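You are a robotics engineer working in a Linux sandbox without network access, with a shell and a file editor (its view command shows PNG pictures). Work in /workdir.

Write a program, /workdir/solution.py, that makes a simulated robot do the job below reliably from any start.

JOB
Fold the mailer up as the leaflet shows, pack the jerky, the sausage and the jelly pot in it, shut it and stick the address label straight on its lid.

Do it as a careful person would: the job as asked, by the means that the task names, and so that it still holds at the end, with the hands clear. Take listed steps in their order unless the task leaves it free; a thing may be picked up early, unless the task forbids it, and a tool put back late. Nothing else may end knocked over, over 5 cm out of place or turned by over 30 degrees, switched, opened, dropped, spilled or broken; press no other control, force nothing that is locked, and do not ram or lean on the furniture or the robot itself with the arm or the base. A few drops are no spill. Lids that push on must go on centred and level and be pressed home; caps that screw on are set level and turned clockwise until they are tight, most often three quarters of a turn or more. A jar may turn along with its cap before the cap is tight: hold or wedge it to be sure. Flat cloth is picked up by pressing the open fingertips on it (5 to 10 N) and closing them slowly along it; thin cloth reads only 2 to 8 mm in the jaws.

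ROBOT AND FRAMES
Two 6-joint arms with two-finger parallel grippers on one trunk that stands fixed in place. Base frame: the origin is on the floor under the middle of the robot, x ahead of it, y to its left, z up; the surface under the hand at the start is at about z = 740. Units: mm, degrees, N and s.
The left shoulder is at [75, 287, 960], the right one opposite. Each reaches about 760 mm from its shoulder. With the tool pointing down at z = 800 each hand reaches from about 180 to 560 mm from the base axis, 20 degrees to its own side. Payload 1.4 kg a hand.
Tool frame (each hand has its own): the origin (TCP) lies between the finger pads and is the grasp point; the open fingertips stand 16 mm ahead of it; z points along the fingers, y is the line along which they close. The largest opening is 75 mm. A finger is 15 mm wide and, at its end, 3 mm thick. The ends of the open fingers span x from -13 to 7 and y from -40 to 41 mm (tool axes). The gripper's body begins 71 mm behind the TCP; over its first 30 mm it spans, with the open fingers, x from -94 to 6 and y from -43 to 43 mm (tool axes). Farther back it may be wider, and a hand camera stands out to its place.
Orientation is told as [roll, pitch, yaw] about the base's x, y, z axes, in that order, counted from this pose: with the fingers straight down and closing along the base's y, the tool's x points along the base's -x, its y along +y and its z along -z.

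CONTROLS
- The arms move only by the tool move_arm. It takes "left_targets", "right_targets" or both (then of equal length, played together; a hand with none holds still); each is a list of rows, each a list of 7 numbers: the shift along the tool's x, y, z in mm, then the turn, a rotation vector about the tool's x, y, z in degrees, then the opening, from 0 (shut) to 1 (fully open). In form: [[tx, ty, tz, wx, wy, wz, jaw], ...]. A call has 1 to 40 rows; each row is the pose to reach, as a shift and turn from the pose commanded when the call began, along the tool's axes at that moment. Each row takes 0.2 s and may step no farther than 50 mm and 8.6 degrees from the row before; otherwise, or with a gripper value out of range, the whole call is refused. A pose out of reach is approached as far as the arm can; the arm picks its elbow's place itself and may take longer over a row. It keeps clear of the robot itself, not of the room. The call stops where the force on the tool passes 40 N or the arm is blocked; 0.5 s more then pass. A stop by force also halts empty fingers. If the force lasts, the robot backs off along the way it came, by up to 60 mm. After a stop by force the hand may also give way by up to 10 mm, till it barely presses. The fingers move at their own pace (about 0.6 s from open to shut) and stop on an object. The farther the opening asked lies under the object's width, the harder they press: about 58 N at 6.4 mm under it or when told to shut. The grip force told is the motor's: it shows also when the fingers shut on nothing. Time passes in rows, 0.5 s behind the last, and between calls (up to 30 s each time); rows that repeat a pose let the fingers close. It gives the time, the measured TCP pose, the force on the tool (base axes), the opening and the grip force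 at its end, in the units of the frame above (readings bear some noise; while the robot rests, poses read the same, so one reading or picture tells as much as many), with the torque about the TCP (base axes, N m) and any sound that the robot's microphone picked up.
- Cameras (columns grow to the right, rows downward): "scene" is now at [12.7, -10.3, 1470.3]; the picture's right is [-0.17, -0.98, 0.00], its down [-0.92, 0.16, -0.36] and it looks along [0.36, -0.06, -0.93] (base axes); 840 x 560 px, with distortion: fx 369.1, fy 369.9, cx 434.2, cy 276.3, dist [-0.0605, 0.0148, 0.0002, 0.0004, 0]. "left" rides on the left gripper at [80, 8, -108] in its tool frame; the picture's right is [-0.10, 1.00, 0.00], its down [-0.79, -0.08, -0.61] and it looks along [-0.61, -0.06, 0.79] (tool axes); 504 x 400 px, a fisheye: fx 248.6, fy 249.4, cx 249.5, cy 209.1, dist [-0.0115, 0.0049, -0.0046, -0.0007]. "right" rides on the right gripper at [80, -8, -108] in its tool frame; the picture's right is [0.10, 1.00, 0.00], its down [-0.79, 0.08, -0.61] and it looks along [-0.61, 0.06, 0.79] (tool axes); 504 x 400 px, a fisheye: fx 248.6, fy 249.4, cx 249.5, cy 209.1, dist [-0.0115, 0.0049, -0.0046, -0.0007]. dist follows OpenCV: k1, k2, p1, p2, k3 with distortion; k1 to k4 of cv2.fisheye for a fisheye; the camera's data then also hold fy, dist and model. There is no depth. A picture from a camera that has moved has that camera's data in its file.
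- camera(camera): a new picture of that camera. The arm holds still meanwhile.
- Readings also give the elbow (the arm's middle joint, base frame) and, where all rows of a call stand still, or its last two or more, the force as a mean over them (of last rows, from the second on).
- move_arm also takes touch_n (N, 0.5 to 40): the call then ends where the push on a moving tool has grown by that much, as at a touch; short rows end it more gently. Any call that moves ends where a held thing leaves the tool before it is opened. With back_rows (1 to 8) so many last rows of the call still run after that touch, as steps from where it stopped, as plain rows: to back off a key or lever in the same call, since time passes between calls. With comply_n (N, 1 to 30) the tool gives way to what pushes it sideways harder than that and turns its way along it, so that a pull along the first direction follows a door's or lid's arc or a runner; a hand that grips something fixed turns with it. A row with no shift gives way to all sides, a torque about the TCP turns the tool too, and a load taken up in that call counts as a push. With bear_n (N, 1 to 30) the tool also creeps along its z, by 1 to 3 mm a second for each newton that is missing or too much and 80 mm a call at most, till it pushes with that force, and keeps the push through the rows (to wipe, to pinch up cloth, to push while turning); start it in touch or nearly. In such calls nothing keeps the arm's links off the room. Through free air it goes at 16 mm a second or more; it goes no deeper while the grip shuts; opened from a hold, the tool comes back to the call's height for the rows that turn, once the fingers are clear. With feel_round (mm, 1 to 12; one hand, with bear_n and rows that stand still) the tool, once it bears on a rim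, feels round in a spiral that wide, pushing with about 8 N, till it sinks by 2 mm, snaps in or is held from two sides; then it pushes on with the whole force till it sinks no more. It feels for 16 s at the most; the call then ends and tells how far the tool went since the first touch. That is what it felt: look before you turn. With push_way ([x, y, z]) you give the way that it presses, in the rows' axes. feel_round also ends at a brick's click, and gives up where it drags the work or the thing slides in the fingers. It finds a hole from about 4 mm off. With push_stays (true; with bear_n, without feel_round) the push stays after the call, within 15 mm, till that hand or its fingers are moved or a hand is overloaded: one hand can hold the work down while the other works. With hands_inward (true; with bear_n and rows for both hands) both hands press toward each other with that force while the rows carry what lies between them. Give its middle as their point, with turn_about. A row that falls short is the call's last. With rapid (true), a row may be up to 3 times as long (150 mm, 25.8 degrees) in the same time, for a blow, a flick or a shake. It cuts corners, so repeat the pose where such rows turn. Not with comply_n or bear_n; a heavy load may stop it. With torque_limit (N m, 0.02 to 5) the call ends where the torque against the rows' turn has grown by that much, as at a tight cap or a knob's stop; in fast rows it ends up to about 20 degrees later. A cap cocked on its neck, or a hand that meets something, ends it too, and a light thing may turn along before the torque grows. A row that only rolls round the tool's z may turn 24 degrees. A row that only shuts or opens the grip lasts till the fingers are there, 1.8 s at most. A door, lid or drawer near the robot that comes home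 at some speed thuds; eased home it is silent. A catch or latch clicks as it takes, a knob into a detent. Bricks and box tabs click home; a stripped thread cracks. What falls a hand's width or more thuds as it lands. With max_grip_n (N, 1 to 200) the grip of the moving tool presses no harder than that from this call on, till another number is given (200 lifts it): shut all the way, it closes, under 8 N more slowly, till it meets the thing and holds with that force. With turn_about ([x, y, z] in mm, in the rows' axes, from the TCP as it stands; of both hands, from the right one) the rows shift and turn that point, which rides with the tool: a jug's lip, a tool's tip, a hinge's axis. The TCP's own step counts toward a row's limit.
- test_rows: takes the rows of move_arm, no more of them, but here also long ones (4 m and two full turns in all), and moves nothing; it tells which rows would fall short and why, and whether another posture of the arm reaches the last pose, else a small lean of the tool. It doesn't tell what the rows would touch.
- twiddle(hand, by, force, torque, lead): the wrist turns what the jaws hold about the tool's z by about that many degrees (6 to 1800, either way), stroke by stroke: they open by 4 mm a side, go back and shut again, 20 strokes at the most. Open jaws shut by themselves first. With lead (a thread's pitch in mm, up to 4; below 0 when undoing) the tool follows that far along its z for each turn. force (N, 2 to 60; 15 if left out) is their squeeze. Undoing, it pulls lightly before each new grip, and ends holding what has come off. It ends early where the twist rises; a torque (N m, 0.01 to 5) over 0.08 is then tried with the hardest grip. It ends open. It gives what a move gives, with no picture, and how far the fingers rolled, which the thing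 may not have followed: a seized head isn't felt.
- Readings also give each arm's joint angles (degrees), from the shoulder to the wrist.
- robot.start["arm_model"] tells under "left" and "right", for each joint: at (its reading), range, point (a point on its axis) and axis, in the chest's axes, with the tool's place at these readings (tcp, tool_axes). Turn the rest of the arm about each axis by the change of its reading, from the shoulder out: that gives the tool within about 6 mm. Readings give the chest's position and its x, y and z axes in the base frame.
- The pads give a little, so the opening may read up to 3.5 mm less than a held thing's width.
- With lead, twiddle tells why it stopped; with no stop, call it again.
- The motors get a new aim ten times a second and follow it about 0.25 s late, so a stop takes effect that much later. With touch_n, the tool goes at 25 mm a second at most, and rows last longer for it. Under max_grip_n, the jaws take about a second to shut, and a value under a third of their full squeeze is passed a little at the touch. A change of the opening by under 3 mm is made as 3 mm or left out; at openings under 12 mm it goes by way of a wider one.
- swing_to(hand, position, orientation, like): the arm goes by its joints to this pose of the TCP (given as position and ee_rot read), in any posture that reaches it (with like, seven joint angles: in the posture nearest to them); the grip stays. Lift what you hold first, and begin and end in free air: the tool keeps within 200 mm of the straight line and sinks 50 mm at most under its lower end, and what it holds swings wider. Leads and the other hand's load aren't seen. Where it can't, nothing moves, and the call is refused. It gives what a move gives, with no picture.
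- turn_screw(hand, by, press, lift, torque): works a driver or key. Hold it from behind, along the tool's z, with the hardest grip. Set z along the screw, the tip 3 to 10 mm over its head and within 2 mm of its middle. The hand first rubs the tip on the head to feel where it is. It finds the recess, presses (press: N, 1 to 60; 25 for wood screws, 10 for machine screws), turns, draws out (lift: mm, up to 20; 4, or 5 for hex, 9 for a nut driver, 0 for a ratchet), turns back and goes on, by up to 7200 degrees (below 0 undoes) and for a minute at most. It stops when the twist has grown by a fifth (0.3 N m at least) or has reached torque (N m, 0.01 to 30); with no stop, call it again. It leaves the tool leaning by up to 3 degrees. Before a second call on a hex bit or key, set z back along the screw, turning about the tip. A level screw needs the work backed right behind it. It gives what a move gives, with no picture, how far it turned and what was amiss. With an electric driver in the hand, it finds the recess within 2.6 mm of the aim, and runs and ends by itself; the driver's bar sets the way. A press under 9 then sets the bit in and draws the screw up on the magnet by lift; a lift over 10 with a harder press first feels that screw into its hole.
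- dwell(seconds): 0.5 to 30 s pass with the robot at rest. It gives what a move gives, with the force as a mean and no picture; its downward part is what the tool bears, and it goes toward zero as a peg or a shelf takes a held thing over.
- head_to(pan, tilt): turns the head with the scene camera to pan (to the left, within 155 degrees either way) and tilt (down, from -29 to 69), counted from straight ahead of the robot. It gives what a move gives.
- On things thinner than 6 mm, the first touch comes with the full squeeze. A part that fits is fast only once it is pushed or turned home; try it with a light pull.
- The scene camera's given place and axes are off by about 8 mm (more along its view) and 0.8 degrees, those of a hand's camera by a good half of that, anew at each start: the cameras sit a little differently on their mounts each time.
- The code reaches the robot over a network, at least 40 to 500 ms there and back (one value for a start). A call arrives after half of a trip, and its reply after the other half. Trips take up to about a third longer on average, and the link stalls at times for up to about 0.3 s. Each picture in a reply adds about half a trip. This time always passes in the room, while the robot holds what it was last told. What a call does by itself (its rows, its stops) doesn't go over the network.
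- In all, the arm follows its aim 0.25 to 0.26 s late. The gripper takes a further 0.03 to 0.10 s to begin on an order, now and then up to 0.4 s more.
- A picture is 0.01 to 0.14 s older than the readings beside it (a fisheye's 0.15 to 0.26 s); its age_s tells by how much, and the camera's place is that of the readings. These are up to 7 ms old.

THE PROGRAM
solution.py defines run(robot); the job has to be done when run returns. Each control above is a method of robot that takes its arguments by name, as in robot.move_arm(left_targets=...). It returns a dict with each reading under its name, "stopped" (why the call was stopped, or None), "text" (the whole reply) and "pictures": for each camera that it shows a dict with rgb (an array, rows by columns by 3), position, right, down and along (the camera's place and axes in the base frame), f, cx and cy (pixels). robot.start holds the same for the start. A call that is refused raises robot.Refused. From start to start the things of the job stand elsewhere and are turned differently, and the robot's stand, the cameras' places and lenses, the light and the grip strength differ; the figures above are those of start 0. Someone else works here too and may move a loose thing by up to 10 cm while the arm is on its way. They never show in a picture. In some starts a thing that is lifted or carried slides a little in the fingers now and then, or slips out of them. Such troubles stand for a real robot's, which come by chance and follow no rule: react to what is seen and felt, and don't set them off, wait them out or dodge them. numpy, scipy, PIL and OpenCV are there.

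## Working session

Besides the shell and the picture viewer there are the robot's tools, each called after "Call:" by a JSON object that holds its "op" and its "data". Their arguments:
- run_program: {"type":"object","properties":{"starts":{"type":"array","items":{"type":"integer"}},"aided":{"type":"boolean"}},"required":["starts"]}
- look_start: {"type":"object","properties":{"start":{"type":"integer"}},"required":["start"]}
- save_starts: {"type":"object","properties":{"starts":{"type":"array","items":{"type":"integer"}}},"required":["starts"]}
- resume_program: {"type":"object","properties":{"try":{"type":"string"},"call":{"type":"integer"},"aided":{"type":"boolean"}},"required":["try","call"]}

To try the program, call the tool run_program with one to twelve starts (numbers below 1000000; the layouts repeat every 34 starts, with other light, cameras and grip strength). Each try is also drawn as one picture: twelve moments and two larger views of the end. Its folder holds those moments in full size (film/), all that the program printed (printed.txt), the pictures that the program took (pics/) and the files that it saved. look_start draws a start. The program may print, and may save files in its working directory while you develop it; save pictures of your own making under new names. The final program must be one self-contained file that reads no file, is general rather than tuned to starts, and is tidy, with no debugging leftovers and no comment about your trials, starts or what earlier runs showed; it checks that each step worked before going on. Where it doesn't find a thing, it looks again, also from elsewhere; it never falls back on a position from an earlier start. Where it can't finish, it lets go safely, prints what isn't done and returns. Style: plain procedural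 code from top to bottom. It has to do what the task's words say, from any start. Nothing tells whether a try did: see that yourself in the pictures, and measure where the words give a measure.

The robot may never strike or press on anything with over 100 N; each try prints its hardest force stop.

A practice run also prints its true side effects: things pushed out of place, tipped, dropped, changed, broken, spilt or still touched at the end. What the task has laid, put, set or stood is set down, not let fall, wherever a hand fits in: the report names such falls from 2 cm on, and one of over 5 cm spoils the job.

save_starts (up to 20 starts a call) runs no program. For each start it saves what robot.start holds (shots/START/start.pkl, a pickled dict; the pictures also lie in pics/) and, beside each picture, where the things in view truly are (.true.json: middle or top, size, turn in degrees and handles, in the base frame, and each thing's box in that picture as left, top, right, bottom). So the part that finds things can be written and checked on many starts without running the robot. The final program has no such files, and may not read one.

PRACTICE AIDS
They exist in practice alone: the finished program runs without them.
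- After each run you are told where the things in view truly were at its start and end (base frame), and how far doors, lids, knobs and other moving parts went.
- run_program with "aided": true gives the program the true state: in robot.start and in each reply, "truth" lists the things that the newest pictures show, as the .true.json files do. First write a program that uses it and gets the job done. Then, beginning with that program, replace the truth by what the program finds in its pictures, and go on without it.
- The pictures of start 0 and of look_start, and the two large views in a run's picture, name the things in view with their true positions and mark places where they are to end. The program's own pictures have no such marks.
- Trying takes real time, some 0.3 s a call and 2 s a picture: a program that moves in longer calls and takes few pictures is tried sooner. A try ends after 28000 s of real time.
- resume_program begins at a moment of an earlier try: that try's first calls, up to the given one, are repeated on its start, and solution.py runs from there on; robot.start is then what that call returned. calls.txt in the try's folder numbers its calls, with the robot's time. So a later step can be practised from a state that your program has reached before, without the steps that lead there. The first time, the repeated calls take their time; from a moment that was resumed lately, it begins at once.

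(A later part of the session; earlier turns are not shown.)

```bash
cd /workdir; cat src/2_vision.py
```

```text
# ---------------------------------------------------------------- pictures

def add_colours(view):
    """Measure the picture's colours against the table's."""
    red, green, blue = cv2.split(cv2.GaussianBlur(view.rgb.astype(np.float32), (0, 0), .8) + 1)
    warmth, greenness = np.log(red / blue), np.log(green / np.sqrt(red * blue))
    lit = red + green + blue > 90
    table_warmth = np.percentile(cv2.blur(warmth, (7, 7))[lit], 6)
    view.warmth = (warmth - table_warmth) / .8  # 0 on the table, 1 on card, about 0.4 on grey
    bare = lit & (np.abs(view.warmth) < .1)
    view.greenness = greenness - np.median(greenness[bare])
    view.light = green / np.median(green[bare])
    view.redness = red - np.exp(table_warmth) * blue  # zero on the table, in light or shade
    view.table = (view.warmth < .22) & (np.abs(view.greenness) < .08) & (view.light > .3)
    view.card = (np.abs(view.warmth - 1.1) < .35) & (np.abs(view.greenness) < .09)


def take_picture(camera):
    """A view: a picture with its camera's true place."""
    view = SimpleNamespace(**call('camera', camera=camera)['pictures'][camera], camera=camera)
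    view.eye = view.read_eye = vec(*view.position)
    view.axes = view.read_axes = np.column_stack([view.right, view.down, view.along])
    if camera in SIDE:
        p, R = read_pose(camera)
        view.q, view.gap = read_joints(camera), jaw_gap(camera)
        view.read_eye, view.read_axes = R.T @ (view.eye - p), R.T @ view.axes
    add_colours(view)
    return placed(view, S.errors[camera])


def placed(view, errors):
    """The view with its camera where it truly is, given these errors of its mount and arm."""
    p, R = true_pose(view.camera, view.q, errors) if view.camera in SIDE else (np.zeros(3), np.eye(3))
    return SimpleNamespace(**{**vars(view), 'eye': p + R @ (view.read_eye + errors[-6:-3]),
                              'axes': R @ from_turn(errors[-3:]) @ view.read_axes})


def project(view, points):
    x, y, z = np.moveaxis((points - view.eye) @ view.axes, -1, 0)
    k = view.dist
    if view.model == 'fisheye':
        r = np.hypot(x, y) + 1e-9
        angle = np.arctan2(r, z)
        a = np.minimum(angle, 1.4) ** 2
        scale = angle * (1 + a * (k[0] + a * (k[1] + a * (k[2] + a * k[3])))) / r
        u, v = x * scale, y * scale
    else:
        x, y = x / z, y / z
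        a = x * x + y * y
        scale = 1 + a * (k[0] + a * (k[1] + a * k[4]))
        u = x * scale + 2 * k[2] * x * y + k[3] * (a + 2 * x * x)
        v = y * scale + 2 * k[3] * x * y + k[2] * (a + 2 * y * y)
    return np.stack([view.f * u + view.cx, view.fy * v + view.cy], -1)


def sample(image, pixels, outside=0):
    return map_coordinates(image, [pixels[..., 1], pixels[..., 0]], order=1, cval=outside)


def square(half, cell):
    """A level grid of offsets; rows run along y and columns along x."""
    line = np.arange(-round(half / cell), round(half / cell) + 1) * cell
    return np.stack([*np.meshgrid(line, line), np.zeros((len(line),) * 2)], -1)


def draw(shape, polygons):
    mask = np.zeros(shape, np.uint8)
    for polygon in polygons:
        cv2.fillPoly(mask, [np.round(polygon * 16).astype(np.int32)], 1, shift=4)
    return mask


def closed_line(corners, spacing):
    """Points along a polygon, its corners among them."""
    corners = vec(*corners)
    return np.vstack([np.linspace(a, b, int(np.linalg.norm(b - a) / spacing) + 1, endpoint=False)
                      for a, b in zip(corners, np.roll(corners, -1, 0))])


def find_table(view):
    """Note the table's rectangle, short of the leaflet at its back."""
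    ground = vec(500, 0, TABLE_Z) + square(800, 5)
    bare = sample(view.table.astype(np.float32), project(view, ground)) > .9
    bare = cv2.morphologyEx(bare.astype(np.uint8), cv2.MORPH_OPEN, np.ones((5, 5)))
    _, blobs, stats, _ = cv2.connectedComponentsWithStats(bare)
    near = (ground[..., 0] > 100) & (ground[..., 0] < 700)
    points = ground[(blobs > 0) & (stats[blobs, cv2.CC_STAT_AREA] > 1500) & near][:, :2]
    if len(points) < 4000:
        raise Failure('the table is not in sight')
    S.table = SimpleNamespace(front=np.percentile(points[:, 0], .5) + 5, back=750,
                              left=np.percentile(points[:, 1], 99.7), right=np.percentile(points[:, 1], .3))


def over_table(view):
    """The part of the picture that has the table as its background."""
    t = S.table
    rim = closed_line([(t.front, t.left, TABLE_Z), (t.back, t.left, TABLE_Z),
                       (t.back, t.right, TABLE_Z), (t.front, t.right, TABLE_Z)], 20)
    return draw(view.table.shape, [project(view, rim)]) > 0


def match(view, layers, stencil, middle, half, turns, cell):
    """The best score, place and turn of a flat stencil laid on the level plane through `middle`."""
    reach = 85
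    ground = middle + square(half + reach, cell)
    pixels = project(view, ground)
    maps = np.dstack([sample(layer.astype(np.float32), pixels) for layer in layers])
    offsets, best = square(reach, cell), (-np.inf, middle, 0)
    for turn in turns:
        along, across, _ = np.moveaxis(np.abs(offsets @ rot(Z, turn)), -1, 0)
        weights = np.dstack(stencil(along, across)).astype(np.float32)
        score = cv2.matchTemplate(maps, weights / weights.clip(0).sum(), cv2.TM_CCORR)
        row, column = np.unravel_index(score.argmax(), score.shape)
        if score.max() > best[0]:
            best = score.max(), ground[row + len(offsets) // 2, column + len(offsets) // 2], turn
    return best


def inside(distance):
    """1 within a border and 0 beyond it, with a soft step; `distance` counts outward."""
    return np.clip(.5 - distance / 2, 0, 1)


def jerky_stencil(along, across):
    box, sticker = (inside(np.maximum(along - a, across - b)) for a, b in ((50, 26), (42, 19.5)))
    return box - 1.5 * sticker, .3 * sticker - .6 * (box - sticker)


def sausage_stencil(along, across):
    out = np.hypot(np.maximum(along - 51, 0), across) - 19
    band = inside(along - 28)
    return inside(out) * (2 - 2 * band) - inside(out - 8) * (1 - band), (2 * inside(out) - inside(out - 6)) * band * .5


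def jelly_stencil(along, across):
    out = np.hypot(along, across) - 23
    return [2 * inside(out) - inside(out - 7)]


def label_stencil(along, across):
    out = np.maximum(along - 42, across - 30)
    return [2 * inside(out) - inside(out - 8) - .8 * inside(out + 7)]


# size: length, width, height; face: the height of what its stencil shows
THINGS = {
    'sausage': SimpleNamespace(size=(140, 38, 36), face=18, stencil=sausage_stencil, colours=('red', 'cream')),
    'jerky': SimpleNamespace(size=(100, 52, 20), face=20, stencil=jerky_stencil, colours=('green', 'cream')),
    'jelly pot': SimpleNamespace(size=(46, 46, 38), face=37, stencil=jelly_stencil, colours=('gold',)),
    'label': SimpleNamespace(size=(84, 60, 0), face=75, stencil=label_stencil, colours=('white',)),
}
FOODS = ('sausage', 'jerky', 'jelly pot')


def colour(view, name):
    warmth, greenness, light = view.warmth, view.greenness, view.light
    return {'red': (warmth > .8) & (greenness < -.11),
            'green': (warmth < .85) & (greenness > .12) & (light < 1),
            'gold': (warmth > .75) & (greenness > .06) & (light > .45),
            'cream': (np.abs(warmth - .55) < .25) & (np.abs(greenness) < .12) & (light > .95),
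            'white': (np.abs(warmth - .35) < .3) & (light > 1.25)}[name]


def find_thing(view, name, near, half, raised=0):
    """A food or the label within `half` of a place: its middle at table height and its turn, or None."""
    thing = THINGS[name]
    layers = [colour(view, shade) for shade in thing.colours]
    middle = vec(near[0], near[1], TABLE_Z + raised + thing.face)
    turns = [0] if name == 'jelly pot' else np.arange(-90, 90, 5)
    _, middle, turn = match(view, layers, thing.stencil, middle, half, turns, 3)
    score, middle, turn = match(view, layers, thing.stencil, middle, 6, turn + np.arange(-5, 5.1, .5), 1)
    found = SimpleNamespace(place=vec(*middle[:2], TABLE_Z), turn=turn, score=score)
    return found if score > (.55 if name == 'label' else .4) else None


# ---------------------------------------------------------------- the model of the card

def card_panels():
    """name: (parent, a point of its hinge, the way it reaches out from there, its flat outline)."""
    def mirrored(half):
        return half + [(-x, y) for x, y in half[::-1]]

    panels = {
        'floor': (None, (0, 0), (1, 0), mirrored([(100.9, -61.5), (100.9, 61.5)])),
        'front': ('floor', (0, -61.5), (0, -1), mirrored([(97.5, -61.5), (97.5, -131.3), (11, -131.3), (6, -122.5)])),
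        'back': ('floor', (0, 61.5), (0, 1), mirrored([(97.5, 61.5), (97.5, 130.7)])),
        'lid': ('back', (0, 130.7), (0, 1), mirrored([(90, 130.7), (90, 250)])),
        'flap': ('lid', (0, 250), (0, 1), mirrored([(85, 250), (85, 294), (80, 305), (72, 311), (63, 313.2)])),
    }
    ear = [(97.5, 64.5), (152, 64.5), (156, 69.5), (156, 112.5), (131, 126.5), (97.5, 128.8)]
    wing = [(90, 132.5), (101, 135), (111, 139.5), (120, 146), (131, 156.5), (150, 184), (150, 221.7), (90, 244.5)]
    for side, s in (('left', -1), ('right', 1)):
        for name, parent, hinge, outline in (
                ('front ear', 'front', 97.5, [(x, -y) for x, y in ear]),
                ('back ear', 'back', 97.5, ear),
                ('wing', 'lid', 90, wing),
                ('outer', 'floor', 100.9, [(100.9, -63), (169.7, -63), (169.7, 63), (100.9, 63)]),
                ('top', side + ' outer', 169.7, [(169.7, -59), (176.6, -58.5), (176.6, 58.5), (169.7, 59)]),
                ('inner', side + ' top', 176.6, [(176.6, -58.5), (245.5, -55.6), (245.5, 55.6), (176.6, 58.5)])):
            panels[f'{side} {name}'] = (parent, (s * hinge, 0), (s, 0), [(s * x, y) for x, y in outline])
    return panels


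PANELS = card_panels()
RIMS = {name: closed_line([(x, y, 1.5) for x, y in panel[3]], 7) for name, panel in PANELS.items()}
RIM_ENDS = np.cumsum([len(rim) for rim in RIMS.values()])[:-1]
RIM_NEXT = np.concatenate([np.roll(part, -1) for part in np.split(np.arange(sum(map(len, RIMS.values()))), RIM_ENDS)])
HINGES = list(PANELS)[1:]
LINE_WEIGHT = 2


def card_points(box):
    """The rims of all panels and their normals; box holds x, y, yaw and each hinge's angle."""
    frames = {'floor': (rot(Z, box['yaw']), vec(box['x'], box['y'], TABLE_Z))}
    for name in HINGES:
        parent, hinge, (dx, dy), _ = PANELS[name]
        (R, p), fold, hinge = frames[parent], rot((dy, -dx, 0), box[name]), vec(*hinge, 1.5)
        frames[name] = R @ fold, p + R @ (hinge - fold @ hinge)
    return (np.vstack([RIMS[name] @ R.T + p for name, (R, p) in frames.items()]),
            np.vstack([np.tile(R[:, 2], (len(RIMS[name]), 1)) for name, (R, _) in frames.items()]))


def silhouette(view, points):
    return draw(view.table.shape, np.split(project(view, points), RIM_ENDS))


def box_point(x, y, z):
    return vec(S.box['x'], S.box['y'], TABLE_Z) + box_way(x, y, z)


def box_way(x, y, z):
    return rot(Z, S.box['yaw']) @ vec(x, y, z)


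def in_box(point):
    return (point - box_point(0, 0, 0)) @ rot(Z, S.box['yaw'])


def card_evidence(view):
    """1 where the picture shows card, -1 where it shows the table."""
    return (view.card & over_table(view)).astype(np.float32) - view.table


def best_shift(evidence, mask, reach):
    """The score of the best shift of a mask over the evidence, and that shift in pixels."""
    padded = cv2.copyMakeBorder(evidence, reach, reach, reach, reach, cv2.BORDER_CONSTANT)
    score = cv2.matchTemplate(padded, mask.astype(np.float32), cv2.TM_CCORR)
    _, best, _, shift = cv2.minMaxLoc(score)
    return best, vec(*shift) - reach


def search_box(view, turns, reach):
    """Shift and turn the whole model to where it covers the card in the scene picture best."""
    evidence, tries = card_evidence(view), []
    for turn in turns:
        box = {**S.box, 'yaw': wrap(S.box['yaw'] + turn)}
        tries.append((*best_shift(evidence, silhouette(view, card_points(box)[0]), reach), box))
    _, shift, S.box = max(tries, key=lambda item: item[0])
    ground = box_point(0, 0, 0) + square(3 * reach, 2).reshape(-1, 3)
    miss = project(view, ground) - project(view, box_point(0, 0, 0)) - shift
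    S.box['x'], S.box['y'], _ = ground[np.argmin(np.hypot(*miss.T))]


def rim_edges(view, box, reach):
    """Where the card's outline against the table is seen, within `reach` pixels of the model's.

    Gives the rim points concerned, their face (+-1.5 mm), their outward normals in the picture
    and the seen edge's coordinate along each normal.
    """
    points, normals = card_points(box)
    mask = (silhouette(view, points + 1.5 * normals) | silhouette(view, points - 1.5 * normals)).astype(np.float32)
    middles = (points + points[RIM_NEXT]) / 2
    pixels = project(view, middles)
    across = unit((project(view, points[RIM_NEXT]) - project(view, points)) @ [[0, 1], [-1, 0]] + 1e-9)
    index, outward = np.tile(np.arange(len(points)), 2), np.vstack([across, -across])
    thick = (project(view, middles + 1.5 * normals) - pixels)[index]
    face = np.sign((thick * outward).sum(1))
    pixels = pixels[index] + face[:, None] * thick
    free = sum(sample(mask, pixels + k * outward, 1) for k in (2, 4)) < .05
    index, outward, face, pixels = index[free], outward[free], face[free], pixels[free]

    offsets = np.arange(-reach - 4, reach + 4.1, .5)
    scan = pixels[:, None] + offsets[:, None] * outward[:, None]
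    warmth, redness = sample(view.warmth, scan, .5), sample(view.redness, scan)
    card_to_table = (np.minimum(warmth[:, :-14], warmth[:, 2:-12]) > .72) & \
                    (np.maximum(warmth[:, 12:-2], warmth[:, 14:]) < .27)
    fall, offsets = redness[:, 5:-9] - redness[:, 9:-5], offsets[8:-8]
    before, here, after = fall[:, :-2], fall[:, 1:-1], fall[:, 2:]
    peak = card_to_table[:, 1:-1] & (here >= before) & (here > after)
    exact = offsets + .25 * (before - after) / np.minimum(before - 2 * here + after, -1e-6)
    nearest = np.argmin(np.where(peak, np.abs(offsets), np.inf), 1)
    seen = (pixels * outward).sum(1) + exact[np.arange(len(index)), nearest]
    found = peak.any(1)
    return SimpleNamespace(index=index[found], face=1.5 * face[found], outward=outward[found], seen=seen[found])


def edge_misses(view, edges, points, normals):
    spots = (points[edges.index] + points[RIM_NEXT[edges.index]]) / 2 + edges.face[:, None] * normals[edges.index]
    return (project(view, spots) * edges.outward).sum(1) - edges.seen


def solve(misses, x, mean, spread, scale, rounds=2):
    """Gauss-Newton steps on misses (pixels), shy of those beyond `scale`, with a prior on x."""
    for _ in range(rounds):
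        miss = misses(x)
        slope = np.column_stack([misses(x + .01 * d) - miss for d in np.diag(spread)]) / .01
        weight = .25 / (1 + (miss / scale) ** 2)
        normal = slope.T @ (slope * weight[:, None]) + np.eye(len(x))
        x = x - spread * np.linalg.solve(normal, slope.T @ (weight * miss) + (x - mean) / spread)
    return x


def fit_edges(model, mean, spread, reaches):
    """Fit x, where model(x) gives a box and views, to the card's outline; gives x and the edges used."""
    x = mean
    for reach in reaches:
        box, views = model(x)
        edges = [rim_edges(view, box, reach) for view in views]

        def misses(trial):
            trial_box, trial_views = model(trial)
            card = card_points(trial_box)
            return np.concatenate([edge_misses(view, part, *card) for view, part in zip(trial_views, edges)])

        x = solve(misses, x, mean, spread, reach / 4)
    return x, edges


def fit_box(views, loose=()):
    """Bring the model in line with the views; `loose` names the hinges that may have moved far."""
    names = ['x', 'y', 'yaw'] + HINGES
    spread = vec(10, 10, 5, *(.1 if name in S.fixed else 15 if name in loose else 1 if abs(S.box[name]) < 5 else 4
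                              for name in HINGES))
    x, edges = fit_edges(lambda x: (dict(zip(names, x)), views), vec(*(S.box[name] for name in names)),
                         spread, (10, 6, 3, 3))
    S.box = dict(zip(names, x))
    return edges


def disagreement(view):
    """The share of the card in the picture that the model does not account for, either way."""
    evidence, mask = card_evidence(view), silhouette(view, card_points(S.box)[0])
    wrong = np.where(mask > 0, evidence < 0, evidence > 0).astype(np.uint8)
    wrong = cv2.erode(wrong, np.ones((3, 3))) & cv2.dilate(mask, np.ones((41, 41)))
    return wrong.sum() / max(1, (mask * np.abs(evidence)).sum())


def line_evidence(view):
    """Positive along cut edges and borders of the card, slightly negative on its smooth faces."""
    known = (view.card | view.table).astype(np.uint8)
    known = cv2.erode(cv2.morphologyEx(known, cv2.MORPH_CLOSE, np.ones((5, 5))), np.ones((5, 5)))
    shade = np.log(view.light)
    slope = cv2.GaussianBlur(np.hypot(*np.gradient(shade)), (0, 0), 1)
    plain = np.median(slope[view.card]) if view.card.any() else 0
    return (np.clip((slope - plain) / .04, 0, 1) - .15).astype(np.float32) * known


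def sketch(view, points):
    """The model's picture: 1 on its panels, 2 on the rims that are in sight."""
    image, rims = np.zeros(view.table.shape, np.uint8), np.split(points, RIM_ENDS)
    pixels = np.split(np.round(16 * project(view, points)).astype(np.int32), RIM_ENDS)
    depth = [np.linalg.norm(rim.mean(0) - view.eye) + 1000 * (rim[:, 2].max() < TABLE_Z + 8) for rim in rims]
    for index in np.argsort(depth)[::-1]:
        cv2.fillPoly(image, [pixels[index]], 1, shift=4)
        cv2.polylines(image, [pixels[index]], True, 2, 2, shift=4)
    return image


def scan_hinges(views, ranges):
    """Try each of these hinges through its range and keep the angle that fits the pictures best."""
    evidence = [(card_evidence(view), LINE_WEIGHT * line_evidence(view)) for view in views] if ranges else []

    def score(name, angle):
        points, total = card_points({**S.box, name: angle})[0], -abs(angle - ranges[name][0])
        for view, (card, lines) in zip(views, evidence):
            image = sketch(view, points)
            total += card[image > 0].sum() * .3 + lines[image == 2].sum()
        return total

    for name, (_, low, high) in ranges.items():
        S.box[name] = max(np.arange(low, high + 1, 4.), key=lambda angle: score(name, angle))
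    for reach, step in ((12, 3), (3, 1)):
        for name in ranges:
            S.box[name] = max(S.box[name] + np.arange(-reach, reach + 1, step), key=lambda angle: score(name, angle))


def look(*hands, **ranges):
    """Update the model from the scene camera and these hands' cameras.

    Each range is (expected, lowest, highest) for a hinge that was just worked on.
    """
    views = [take_picture(camera) for camera in ('scene', *hands)]
    ranges = {name.replace('_', ' '): limits for name, limits in ranges.items() if name.replace('_', ' ') not in S.fixed}
    S.box.update({name: limits[0] for name, limits in ranges.items()})
    start, fits = S.box.copy(), []
    for turns, reach in (((), 0), ((-10, -5, 0, 5, 10), 25), (range(-60, 61, 5), 90), (range(0, 360, 6), 130)):
        if reach:
            S.box = start.copy()
            search_box(views[0], turns, reach)
        for _ in range(2 if ranges else 1):
            scan_hinges(views, ranges)
            fit_box(views, ranges)
        fits.append((disagreement(views[0]) + .004 * len(fits), S.box))
        if fits[-1][0] < .02 + .004 * len(fits):
            break
    S.box = min(fits, key=lambda fit: fit[0])[1]
    return views


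# ---------------------------------------------------------------- calibration

SCENE_SPREAD = vec(10, 10, 12, .8, .8, .8)
# For the left hand, mirrored for the right: fingertips, bearing and size of the tilt, camera's bearing.
CALIBRATION_POSES = (((400, 190, 880), -90, 10, 100), ((380, 60, 870), -90, 45, 90), ((470, 110, 890), -10, 40, 100),
                     ((400, 120, 870), -90, 45, 180), ((340, 40, 900), 0, 5, 170), ((450, -60, 880), -30, 40, 200),
                     ((350, 130, 890), 160, 10, 130))


def find_blank():
    """Find the table and the flat blank, and fit the scene camera's place to its outline."""
    view = take_picture('scene')
    find_table(view)
    S.box = {'x': 400, 'y': -50, 'yaw': 0, **dict.fromkeys(HINGES, 0)}
    for turns, reach in ((range(0, 360, 10), 170), (range(0, 360, 6), 60), (range(-12, 13, 2), 30)):
        search_box(view, turns, reach)

    def model(x):
        return {**S.box, 'x': x[0], 'y': x[1], 'yaw': x[2]}, [placed(view, x[3:])]

    x, (edges,) = fit_edges(model, np.r_[S.box['x'], S.box['y'], S.box['yaw'], S.errors['scene']],
                            np.r_[30, 30, 10, SCENE_SPREAD], (12, 8, 5, 3, 3))
    S.box, (view,) = model(x)
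    S.errors['scene'] = x[3:]
    return (view, edges) if len(edges.seen) > 100 and disagreement(view) < .05 else None


def outline_in_hand_view(view):
    """The blank's edges in a picture whose camera is some degrees off its reading."""
    _, shift = best_shift(card_evidence(view), silhouette(view, card_points(S.box)[0]), 45)
    guess = np.r_[0, 0, 0, view.axes @ np.degrees(vec(shift[1], -shift[0], 0) / view.f)]

    def model(x):
        return S.box, [SimpleNamespace(**{**vars(view), 'eye': view.eye + x[:3], 'axes': from_turn(x[3:]) @ view.axes})]

    return fit_edges(model, guess, vec(8, 8, 8, 3, 3, 3), (25, 15, 8, 4, 3))[1][0]


def fingertips_in(views):
    """Pairs of a corner of an open fingertip, in the tool's frame, and the pixel that shows it."""
    first, pairs = views[0], []
    for s in (1, -1):
        corner = vec(7, s * (first.gap / 2 + 1.2), TIP[2])
        expected = project(SimpleNamespace(**{**vars(first), 'eye': first.read_eye, 'axes': first.read_axes}), corner)
        pixels = expected + square(22, .25)[..., :2]
        patches = [sample(view.light, pixels) for view in views]
        shade = np.mean([patch / np.percentile(patch, 70) for patch in patches], 0)
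        dark = (shade < (np.percentile(shade, 4) + np.percentile(shade, 70)) / 2).astype(np.uint8)
        blobs = cv2.connectedComponents(dark)[1]
        finger = pixels[blobs == np.bincount(blobs[-1], dark[-1]).argmax()]
        end = finger[finger[:, 1] < finger[:, 1].min() + 2]
        if np.ptp(end[:, 0]) < 9:
            pairs.append((corner, vec(end[:, 0].mean(), end[:, 1].min())))
    return pairs


def adjust(sightings):
    """Fit the blank's place and the errors of all cameras and arms to the sightings together."""
    fingertips = {hand: fingertips_in([view for view, _ in sightings if view.camera == hand]) for hand in SIDE}

    def unpack(x):
        return {**S.box, 'x': x[0], 'y': x[1], 'yaw': x[2]}, {'scene': x[3:9], 'left': x[9:24], 'right': x[24:]}

    def misses(x):
        box, errors = unpack(x)
        card, parts = card_points(box), []
        for view, edges in sightings:
            view = placed(view, errors[view.camera])
            parts.append(edge_misses(view, edges, *card))
            if view.camera in SIDE:
                p, R = true_pose(view.camera, view.q, errors[view.camera])
                parts += [2 * (project(view, p + R @ corner) - pixel) for corner, pixel in fingertips[view.camera]]
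        return np.concatenate(parts)

    mean = np.r_[S.box['x'], S.box['y'], S.box['yaw'], np.zeros(36)]
    x = np.r_[mean[:3], S.errors['scene'], np.zeros(30)]
    for scale in (100, 5, 1.5):
        x = solve(misses, x, mean, np.r_[30, 30, 10, SCENE_SPREAD, ARM_SPREAD, ARM_SPREAD], scale)
    S.box, S.errors = unpack(x)
    return np.median(np.abs(misses(x)))


def calibrate():
    """Show the flat blank to each hand's camera from several sides."""
    for pan, tilt in ((0, 62), (-8, 66), (8, 58)):
        call('head_to', pan=pan, tilt=tilt)
        S.errors = {'scene': np.zeros(6), 'left': np.zeros(15), 'right': np.zeros(15)}
        park('left', 'right')
        sightings = [find_blank()]
        if not sightings[0]:
            continue
        for hand, s in SIDE.items():
            for point, bearing, lead, camera_side in CALIBRATION_POSES:
                R = tilted(rot(Z, s * bearing) @ X, lead, rot(Z, s * camera_side) @ X)
                travel(hand, tip(vec(1, s, 1) * point, R, OPEN))
                dwell(.5)
                view = take_picture(hand)
                sightings.append((view, outline_in_hand_view(view)))
            park(hand)
        before = box_point(0, 250, 0), box_point(0, -130, 0)
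        look()
        undisturbed = np.abs(np.subtract(before, (box_point(0, 250, 0), box_point(0, -130, 0)))).max() < 3
        if undisturbed and adjust(sightings) < .8:
            return
    raise Failure('the flat blank was not found, or the cameras could not be calibrated on it')
```

```bash
cd /workdir; cat src/3_room.py
```

```text
# ---------------------------------------------------------------- finding and carrying the foods

GRIP_FORCE = 8
GRIP_HEIGHT = {'sausage': 9, 'jerky': 7, 'jelly pot': 14}  # of the fingertips over the thing's foot
MAP_CORNER, MAP_CELL, MAP_SHAPE = vec(0, -900), 4, (450, 250)


def locate(name):
    """Find a food or the label anywhere on the table, from more than one side if need be."""
    hand = 'right' if name == 'label' else 'left'
    s, best = SIDE[hand], None
    for camera, spot in (('scene', None), (hand, None), (hand, (400, 330)), (hand, (400, 130)), (hand, (330, 480))):
        if spot:
            travel(hand, tip(vec(spot[0], s * spot[1], 960), DOWN, OPEN))
        found = find_thing(take_picture(camera), name, (450, s * 270), 380)
        if found and (not best or found.score > best.score):
            best = found
        if best and best.score > .5:
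            break
    if not best:
        raise Failure(f'the {name} was not found')
    S.things[name] = best
    return best


def locate_nearby(name):
    """Find a food with the left hand's camera near where it was, or else anywhere."""
    found = find_thing(take_picture('left'), name, S.things[name].place, 130)
    if not found or found.score < .5:
        park('left')
        return locate(name)
    S.things[name] = found
    return found


def rectangle(place, turn, length, width):
    corners = vec([1, 1, 0], [-1, 1, 0], [-1, -1, 0], [1, -1, 0]) * (length / 2, width / 2, 0)
    return place + corners @ rot(Z, turn).T


def footprint(name):
    return rectangle(S.things[name].place, S.things[name].turn, *THINGS[name].size[:2])


def label_way():
    """The direction from the label's free end, which faces the robot, into the feeder."""
    way = rot(Z, S.things['label'].turn) @ X
    return way * np.sign(way[0])


def feeder_outline():
    label = S.things['label']
    return closed_line(rectangle(label.place + 42 * label_way(), label.turn, 120, 120), 10)


def room_from(polygons):
    """A function that tells how far points on the table lie from the nearest of these polygons."""
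    taken = draw(MAP_SHAPE, [(polygon[:, :2] - MAP_CORNER) / MAP_CELL for polygon in polygons])
    distance = cv2.distanceTransform(1 - taken, cv2.DIST_L2, 5).clip(0, 100) * MAP_CELL
    return lambda points: sample(distance, (points[..., :2] - MAP_CORNER) / MAP_CELL)


def room_from_others(name):
    return room_from([footprint(other) for other in FOODS if other != name and other not in S.packed])


def holding_pose(name, place, R, lift=0):
    return tip(place + Z * (GRIP_HEIGHT[name] + lift), R)


def can_set(name, place, R):
    return all(ease('left', holding_pose(name, place, R, lift)) > 4 for lift in (0, 45, 90))


def grasps(name, tilts):
    """Tool axes with which the left hand can take a food where it lies, the best first."""
    thing, room, options = S.things[name], room_from_others(name), []
    reach = THINGS[name].size[1] / 2 + 14
    for turn in range(0, 360, 20) if name == 'jelly pot' else (thing.turn, thing.turn + 180):
        way = rot(Z, turn) @ X
        fingers = thing.place + vec([7, reach, 0], [7, -reach, 0], [-20, reach, 0], [-20, -reach, 0]) @ frame(-Z, way).T
        for tilt in tilts:
            R = tilted(-way, tilt, way)
            if can_set(name, thing.place, R):
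                joints = min(20, margin('left', holding_pose(name, thing.place, R)))
                options.append((abs(tilt) - joints - 4 * min(12, room(fingers).min()), R))
    return [R for _, R in sorted(options, key=lambda option: option[0])]


def rake_in(name):
    """Draw a food that no grasp reaches toward the middle of the left arm's range."""
    thing = S.things[name]
    way = unit(vec(450, 380, TABLE_Z) - thing.place)
    behind = thing.place + way * (((footprint(name) - thing.place) @ way).min() - 14) + 10 * Z
    outward = unit((thing.place - shoulder('left')) * (1, 1, 0))
    R = max((tilted(outward, tilt, -outward) for tilt in range(-30, 51, 10)),
            key=lambda axes: min(20, ease('left', tip(behind, axes)), ease('left', tip(behind + 60 * Z, axes))) - axes[2, 2])
    travel('left', tip(behind + 60 * Z, R, 25), 100)
    move('left', tip(behind, R), tip(behind + 85 * way, R), tip(behind + 75 * way + 70 * Z, R), step=10)


def pick(name, plan):
    """Take a food with the left hand. plan() gives the tool axes to use and what else goes with them."""
    width = THINGS[name].size[1]
    for _ in range(5):
        choice = plan()
        if not choice:
            return None
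        R, place, turn = choice[0], S.things[name].place, S.things[name].turn
        travel('left', (*holding_pose(name, place, R, 60)[:2], min(OPEN, width + 22)), 100)
        seen = locate_nearby(name)
        turned = 0 if name == 'jelly pot' else wrap(2 * (seen.turn - turn)) / 2
        if np.linalg.norm(seen.place - place) > 15 or abs(turned) > 8 or np.linalg.norm(where('left') - place) > 100:
            continue
        R = rot(Z, turned) @ R
        over, down = (holding_pose(name, seen.place, R, lift) for lift in (40, 0))
        move('left', over)
        trail = (where('left') - over[0] - R @ TIP) * (1, 1, 0)
        move('left', (down[0] - .7 * trail, R, None), step=12)
        if where('left')[2] < TABLE_Z + GRIP_HEIGHT[name] + 7:
            jaws('left', 0, max_grip_n=GRIP_FORCE)
            if abs(jaw_gap('left') - width) < 9:
                move('left', holding_pose(name, seen.place, R, 48), step=15)
                if holds(name):
                    return rot(Z, -turned) @ R, *choice[1:]
            jaws('left', min(OPEN, width + 22))
        move('left', holding_pose(name, seen.place, R, 90))
        locate_nearby(name)
    raise Failure(f'the {name} could not be picked up')


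def holds(name):
    return abs(jaw_gap('left') - THINGS[name].size[1]) < 12


def free_spot(name, keep_out):
    """A grasp for a food and the handiest place outside `keep_out` where that grasp can set it."""
    thing, others = S.things[name], room_from_others(name)
    outline = closed_line(footprint(name), 15) - thing.place
    places = vec(450, 450, TABLE_Z) + square(260, 13).reshape(-1, 3)
    options = []
    for turn in [0] if name == 'jelly pot' else np.arange(0, 180, 15):
        points = places[:, None] + outline @ rot(Z, turn).T
        on_table = (points[..., 0].min(1) > S.table.front + 8) & (points[..., 1].max(1) < S.table.left - 12) & \
                   (points[..., 0].max(1) < S.table.back - 15)
        room = np.minimum(keep_out(points).min(1) - 12, others(points).min(1) - 30)
        cost = np.abs(np.hypot(*(places - shoulder('left'))[:, :2].T) - 350).clip(110) - 3 * room.clip(0, 12) + \
            .15 * np.linalg.norm(places - thing.place, axis=1)
        options += [(cost[i], places[i], turn) for i in np.flatnonzero(on_table & (room > 0))]
    ways = grasps(name, (0, 10, 20, 30, 40, 50, -10, -20, -30))
    for _, place, turn in sorted(options, key=lambda option: option[0])[:150]:
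        for R in ways[:12]:
            for spin in (0, 30, -30, 60, -60, 90, -90) if name == 'jelly pot' else (turn, turn + 180):
                if can_set(name, place, rot(Z, spin) @ R):
                    return R, place, spin
    return None


def set_aside(name, keep_out):
    """Move a food to a free place within easy reach."""
    choice = pick(name, lambda: free_spot(name, keep_out))
    if choice:
        R, place, spin = choice
        R = rot(Z, spin) @ R
        travel('left', holding_pose(name, place, R, 48))
        if holds(name):
            move('left', holding_pose(name, place, R, 12), holding_pose(name, place, R), step=10)
        jaws('left', min(OPEN, THINGS[name].size[1] + 20))
        move('left', holding_pose(name, place, R, 90))
        S.things[name].place = place
    else:
        rake_in(name)
    locate_nearby(name)


# ---------------------------------------------------------------- making room and laying out the blank

BLANK_MIDDLE = vec(0, 45, 0)
BLANK_RADIUS = 280
CREEP = .35
DRAG_POINTS = [(x, y) for x in (-65, 65) for y in (-96, 0, 96, 165, 220, 280)] + [(x, 0) for x in (-210, -135, 135, 210)]


def choose_spots():
    """Where the floor is to lie for the walls, for the right side and for the rest: clear of the feeder."""
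    x = max(385, S.table.front + 80)
    dx, y = (feeder_outline() - (x, 0, 0))[:, :2].T

    def clear_of_disc(radius):
        return np.max(y + np.sqrt((radius ** 2 - dx ** 2).clip(0)), where=np.abs(dx) < radius, initial=-999)

    def clear_of_hook(reach):
        return np.max(y + reach + 140, where=(dx > -70) & (dx < 150), initial=-999)

    walls = max(-30, clear_of_disc(BLANK_RADIUS + 12) - BLANK_MIDDLE[1], clear_of_disc(265), clear_of_hook(131))
    rest = max(-30, np.max(y + 250, where=np.abs(dx) < 200, initial=-999))
    S.spots = {'walls': (x, walls, 0), 'right': (x, max(walls, clear_of_hook(247)), -90), 'rest': (x, rest, -90)}


def blank_route():
    """Poses of the blank's middle from where it lies to its place for the walls: first shifted, then turned."""
    x, y, yaw = S.spots['walls']
    start, goal = box_point(*BLANK_MIDDLE), vec(x, y, TABLE_Z) + BLANK_MIDDLE
    corner = vec(start[0], goal[1], TABLE_Z) if goal[1] > start[1] else vec(goal[0], start[1], TABLE_Z)
    corner = (start + goal) / 4 + corner / 2
    turn = wrap(yaw - S.box['yaw'])
    route = [(middle, S.box['yaw']) for a, b in ((start, corner), (corner, goal))
             for middle in np.linspace(a, b, int(np.linalg.norm(b - a) / 20) + 1, endpoint=False)]
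    return route + [(goal, S.box['yaw'] + part) for part in np.linspace(0, turn, int(abs(turn) / 6) + 2)]


def work_area():
    """Room from all that the card and the hands will sweep on the table."""
    boxes = []
    for middle, yaw in blank_route():
        x, y, _ = middle - rot(Z, yaw) @ BLANK_MIDDLE
        boxes.append({**S.box, 'x': x, 'y': y, 'yaw': yaw})
    for x, y, yaw in np.linspace(S.spots['walls'], S.spots['right'], 13):
        boxes.append({**S.box, 'x': x, 'y': y, 'yaw': yaw, 'back': 90, 'front': 90})
    x, y, _ = S.spots['walls']
    hooks = [rectangle(vec(x + 42, y + 225, 0), 0, 150, 450), rectangle(vec(x + 35, S.spots['rest'][1] + 190, 0), 0, 150, 380)]
    return room_from(hooks + [rim for box in boxes for rim in np.split(card_points(box)[0], RIM_ENDS)])


def make_room():
    """Move the foods that lie where the mailer is to be folded."""
    locate('label')
    choose_spots()
    for name in FOODS:
        locate(name)
    for _ in range(9):
        keep_out = work_area()
        in_the_way = [name for name in FOODS if keep_out(closed_line(footprint(name), 10)).min() < 4]
        if not in_the_way:
            return
        set_aside(next((name for name in in_the_way if free_spot(name, keep_out)), in_the_way[0]), keep_out)
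    raise Failure('the foods could not be moved out of the way')


def drag_poses(points, route):
    """Both hands' poses with their fingertips on two points of the blank, as far as they can follow its route.

    The fingertips creep on the card, so they go farther than it is meant to.
    """
    poses, (first_middle, first_yaw) = [], route[0]
    for middle, yaw in route:
        middle, yaw = middle + CREEP * (middle - first_middle), yaw + CREEP * (yaw - first_yaw)
        spots = {hand: middle + rot(Z, yaw) @ (vec(*point, 3) - BLANK_MIDDLE) for hand, point in zip(SIDE, points)}
        apart, nearest = spots['left'] - spots['right'], min(spot[0] for spot in spots.values())
        if apart[1] < 120 or np.linalg.norm(apart) < 185 or nearest < S.table.front + 20:
            break
        pair = {hand: tip(spot, tilted(-SIDE[hand] * unit(apart), 20, rot(Z, -35 * SIDE[hand]) @ (shoulder(hand) - spot)), 0)
                for hand, spot in spots.items()}
        if min(ease(hand, (p + lift * Z, R)) for hand, (p, R, _) in pair.items() for lift in (0, 70)) < 10:
            break
        poses.append(pair)
    return poses


def drag_blank():
    """Press both hands on the blank and take it as far along its route as they can."""
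    route = blank_route()
    pairs = sorted(((a, b) for a in DRAG_POINTS for b in DRAG_POINTS), key=lambda pair: -np.hypot(*np.subtract(*pair)))
    poses = max((drag_poses(pair, route) for pair in pairs), key=len)
    if len(poses) < 2:
        raise Failure('the blank lies out of reach')
    move_hands({hand: [(p + 70 * Z, R, 0)] for hand, (p, R, _) in poses[0].items()}, step=40)
    move_hands({hand: [(p + 10 * Z, R, 0), lean(hand, (p, R, 0), -10 * Z)] for hand, (p, R, _) in poses[0].items()}, step=15)
    for hand in SIDE:
        points = np.array([p + R @ TIP for p, R, _ in (pair[hand] for pair in poses)])
        for pair, way in zip(poses[1:], unit(np.diff(points, axis=0) + 1e-6)):
            pair[hand] = lean(hand, pair[hand], 5 * way - 10 * Z)
    move_hands({hand: [pair[hand] for pair in poses[1:]] for hand in SIDE}, step=15)
    lift_off('left', 'right', height=70)
    middle, yaw = route[len(poses) - 1]
    S.box['x'], S.box['y'], _ = middle - rot(Z, yaw) @ BLANK_MIDDLE
    S.box['yaw'] = wrap(yaw)


def is_at(spot, slack=15, turn=5):
    x, y, yaw = S.spots[spot]
    return np.hypot(S.box['x'] - x, S.box['y'] - y) < slack and abs(wrap(S.box['yaw'] - yaw)) < turn


def lay_out_blank():
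    """Bring the blank in front of the robot, its lid to the left."""
    park('left', 'right')
    for _ in range(14):
        look('left', 'right')
        if is_at('walls'):
            return park('left', 'right')
        drag_blank()
    raise Failure('the blank could not be laid out')
```

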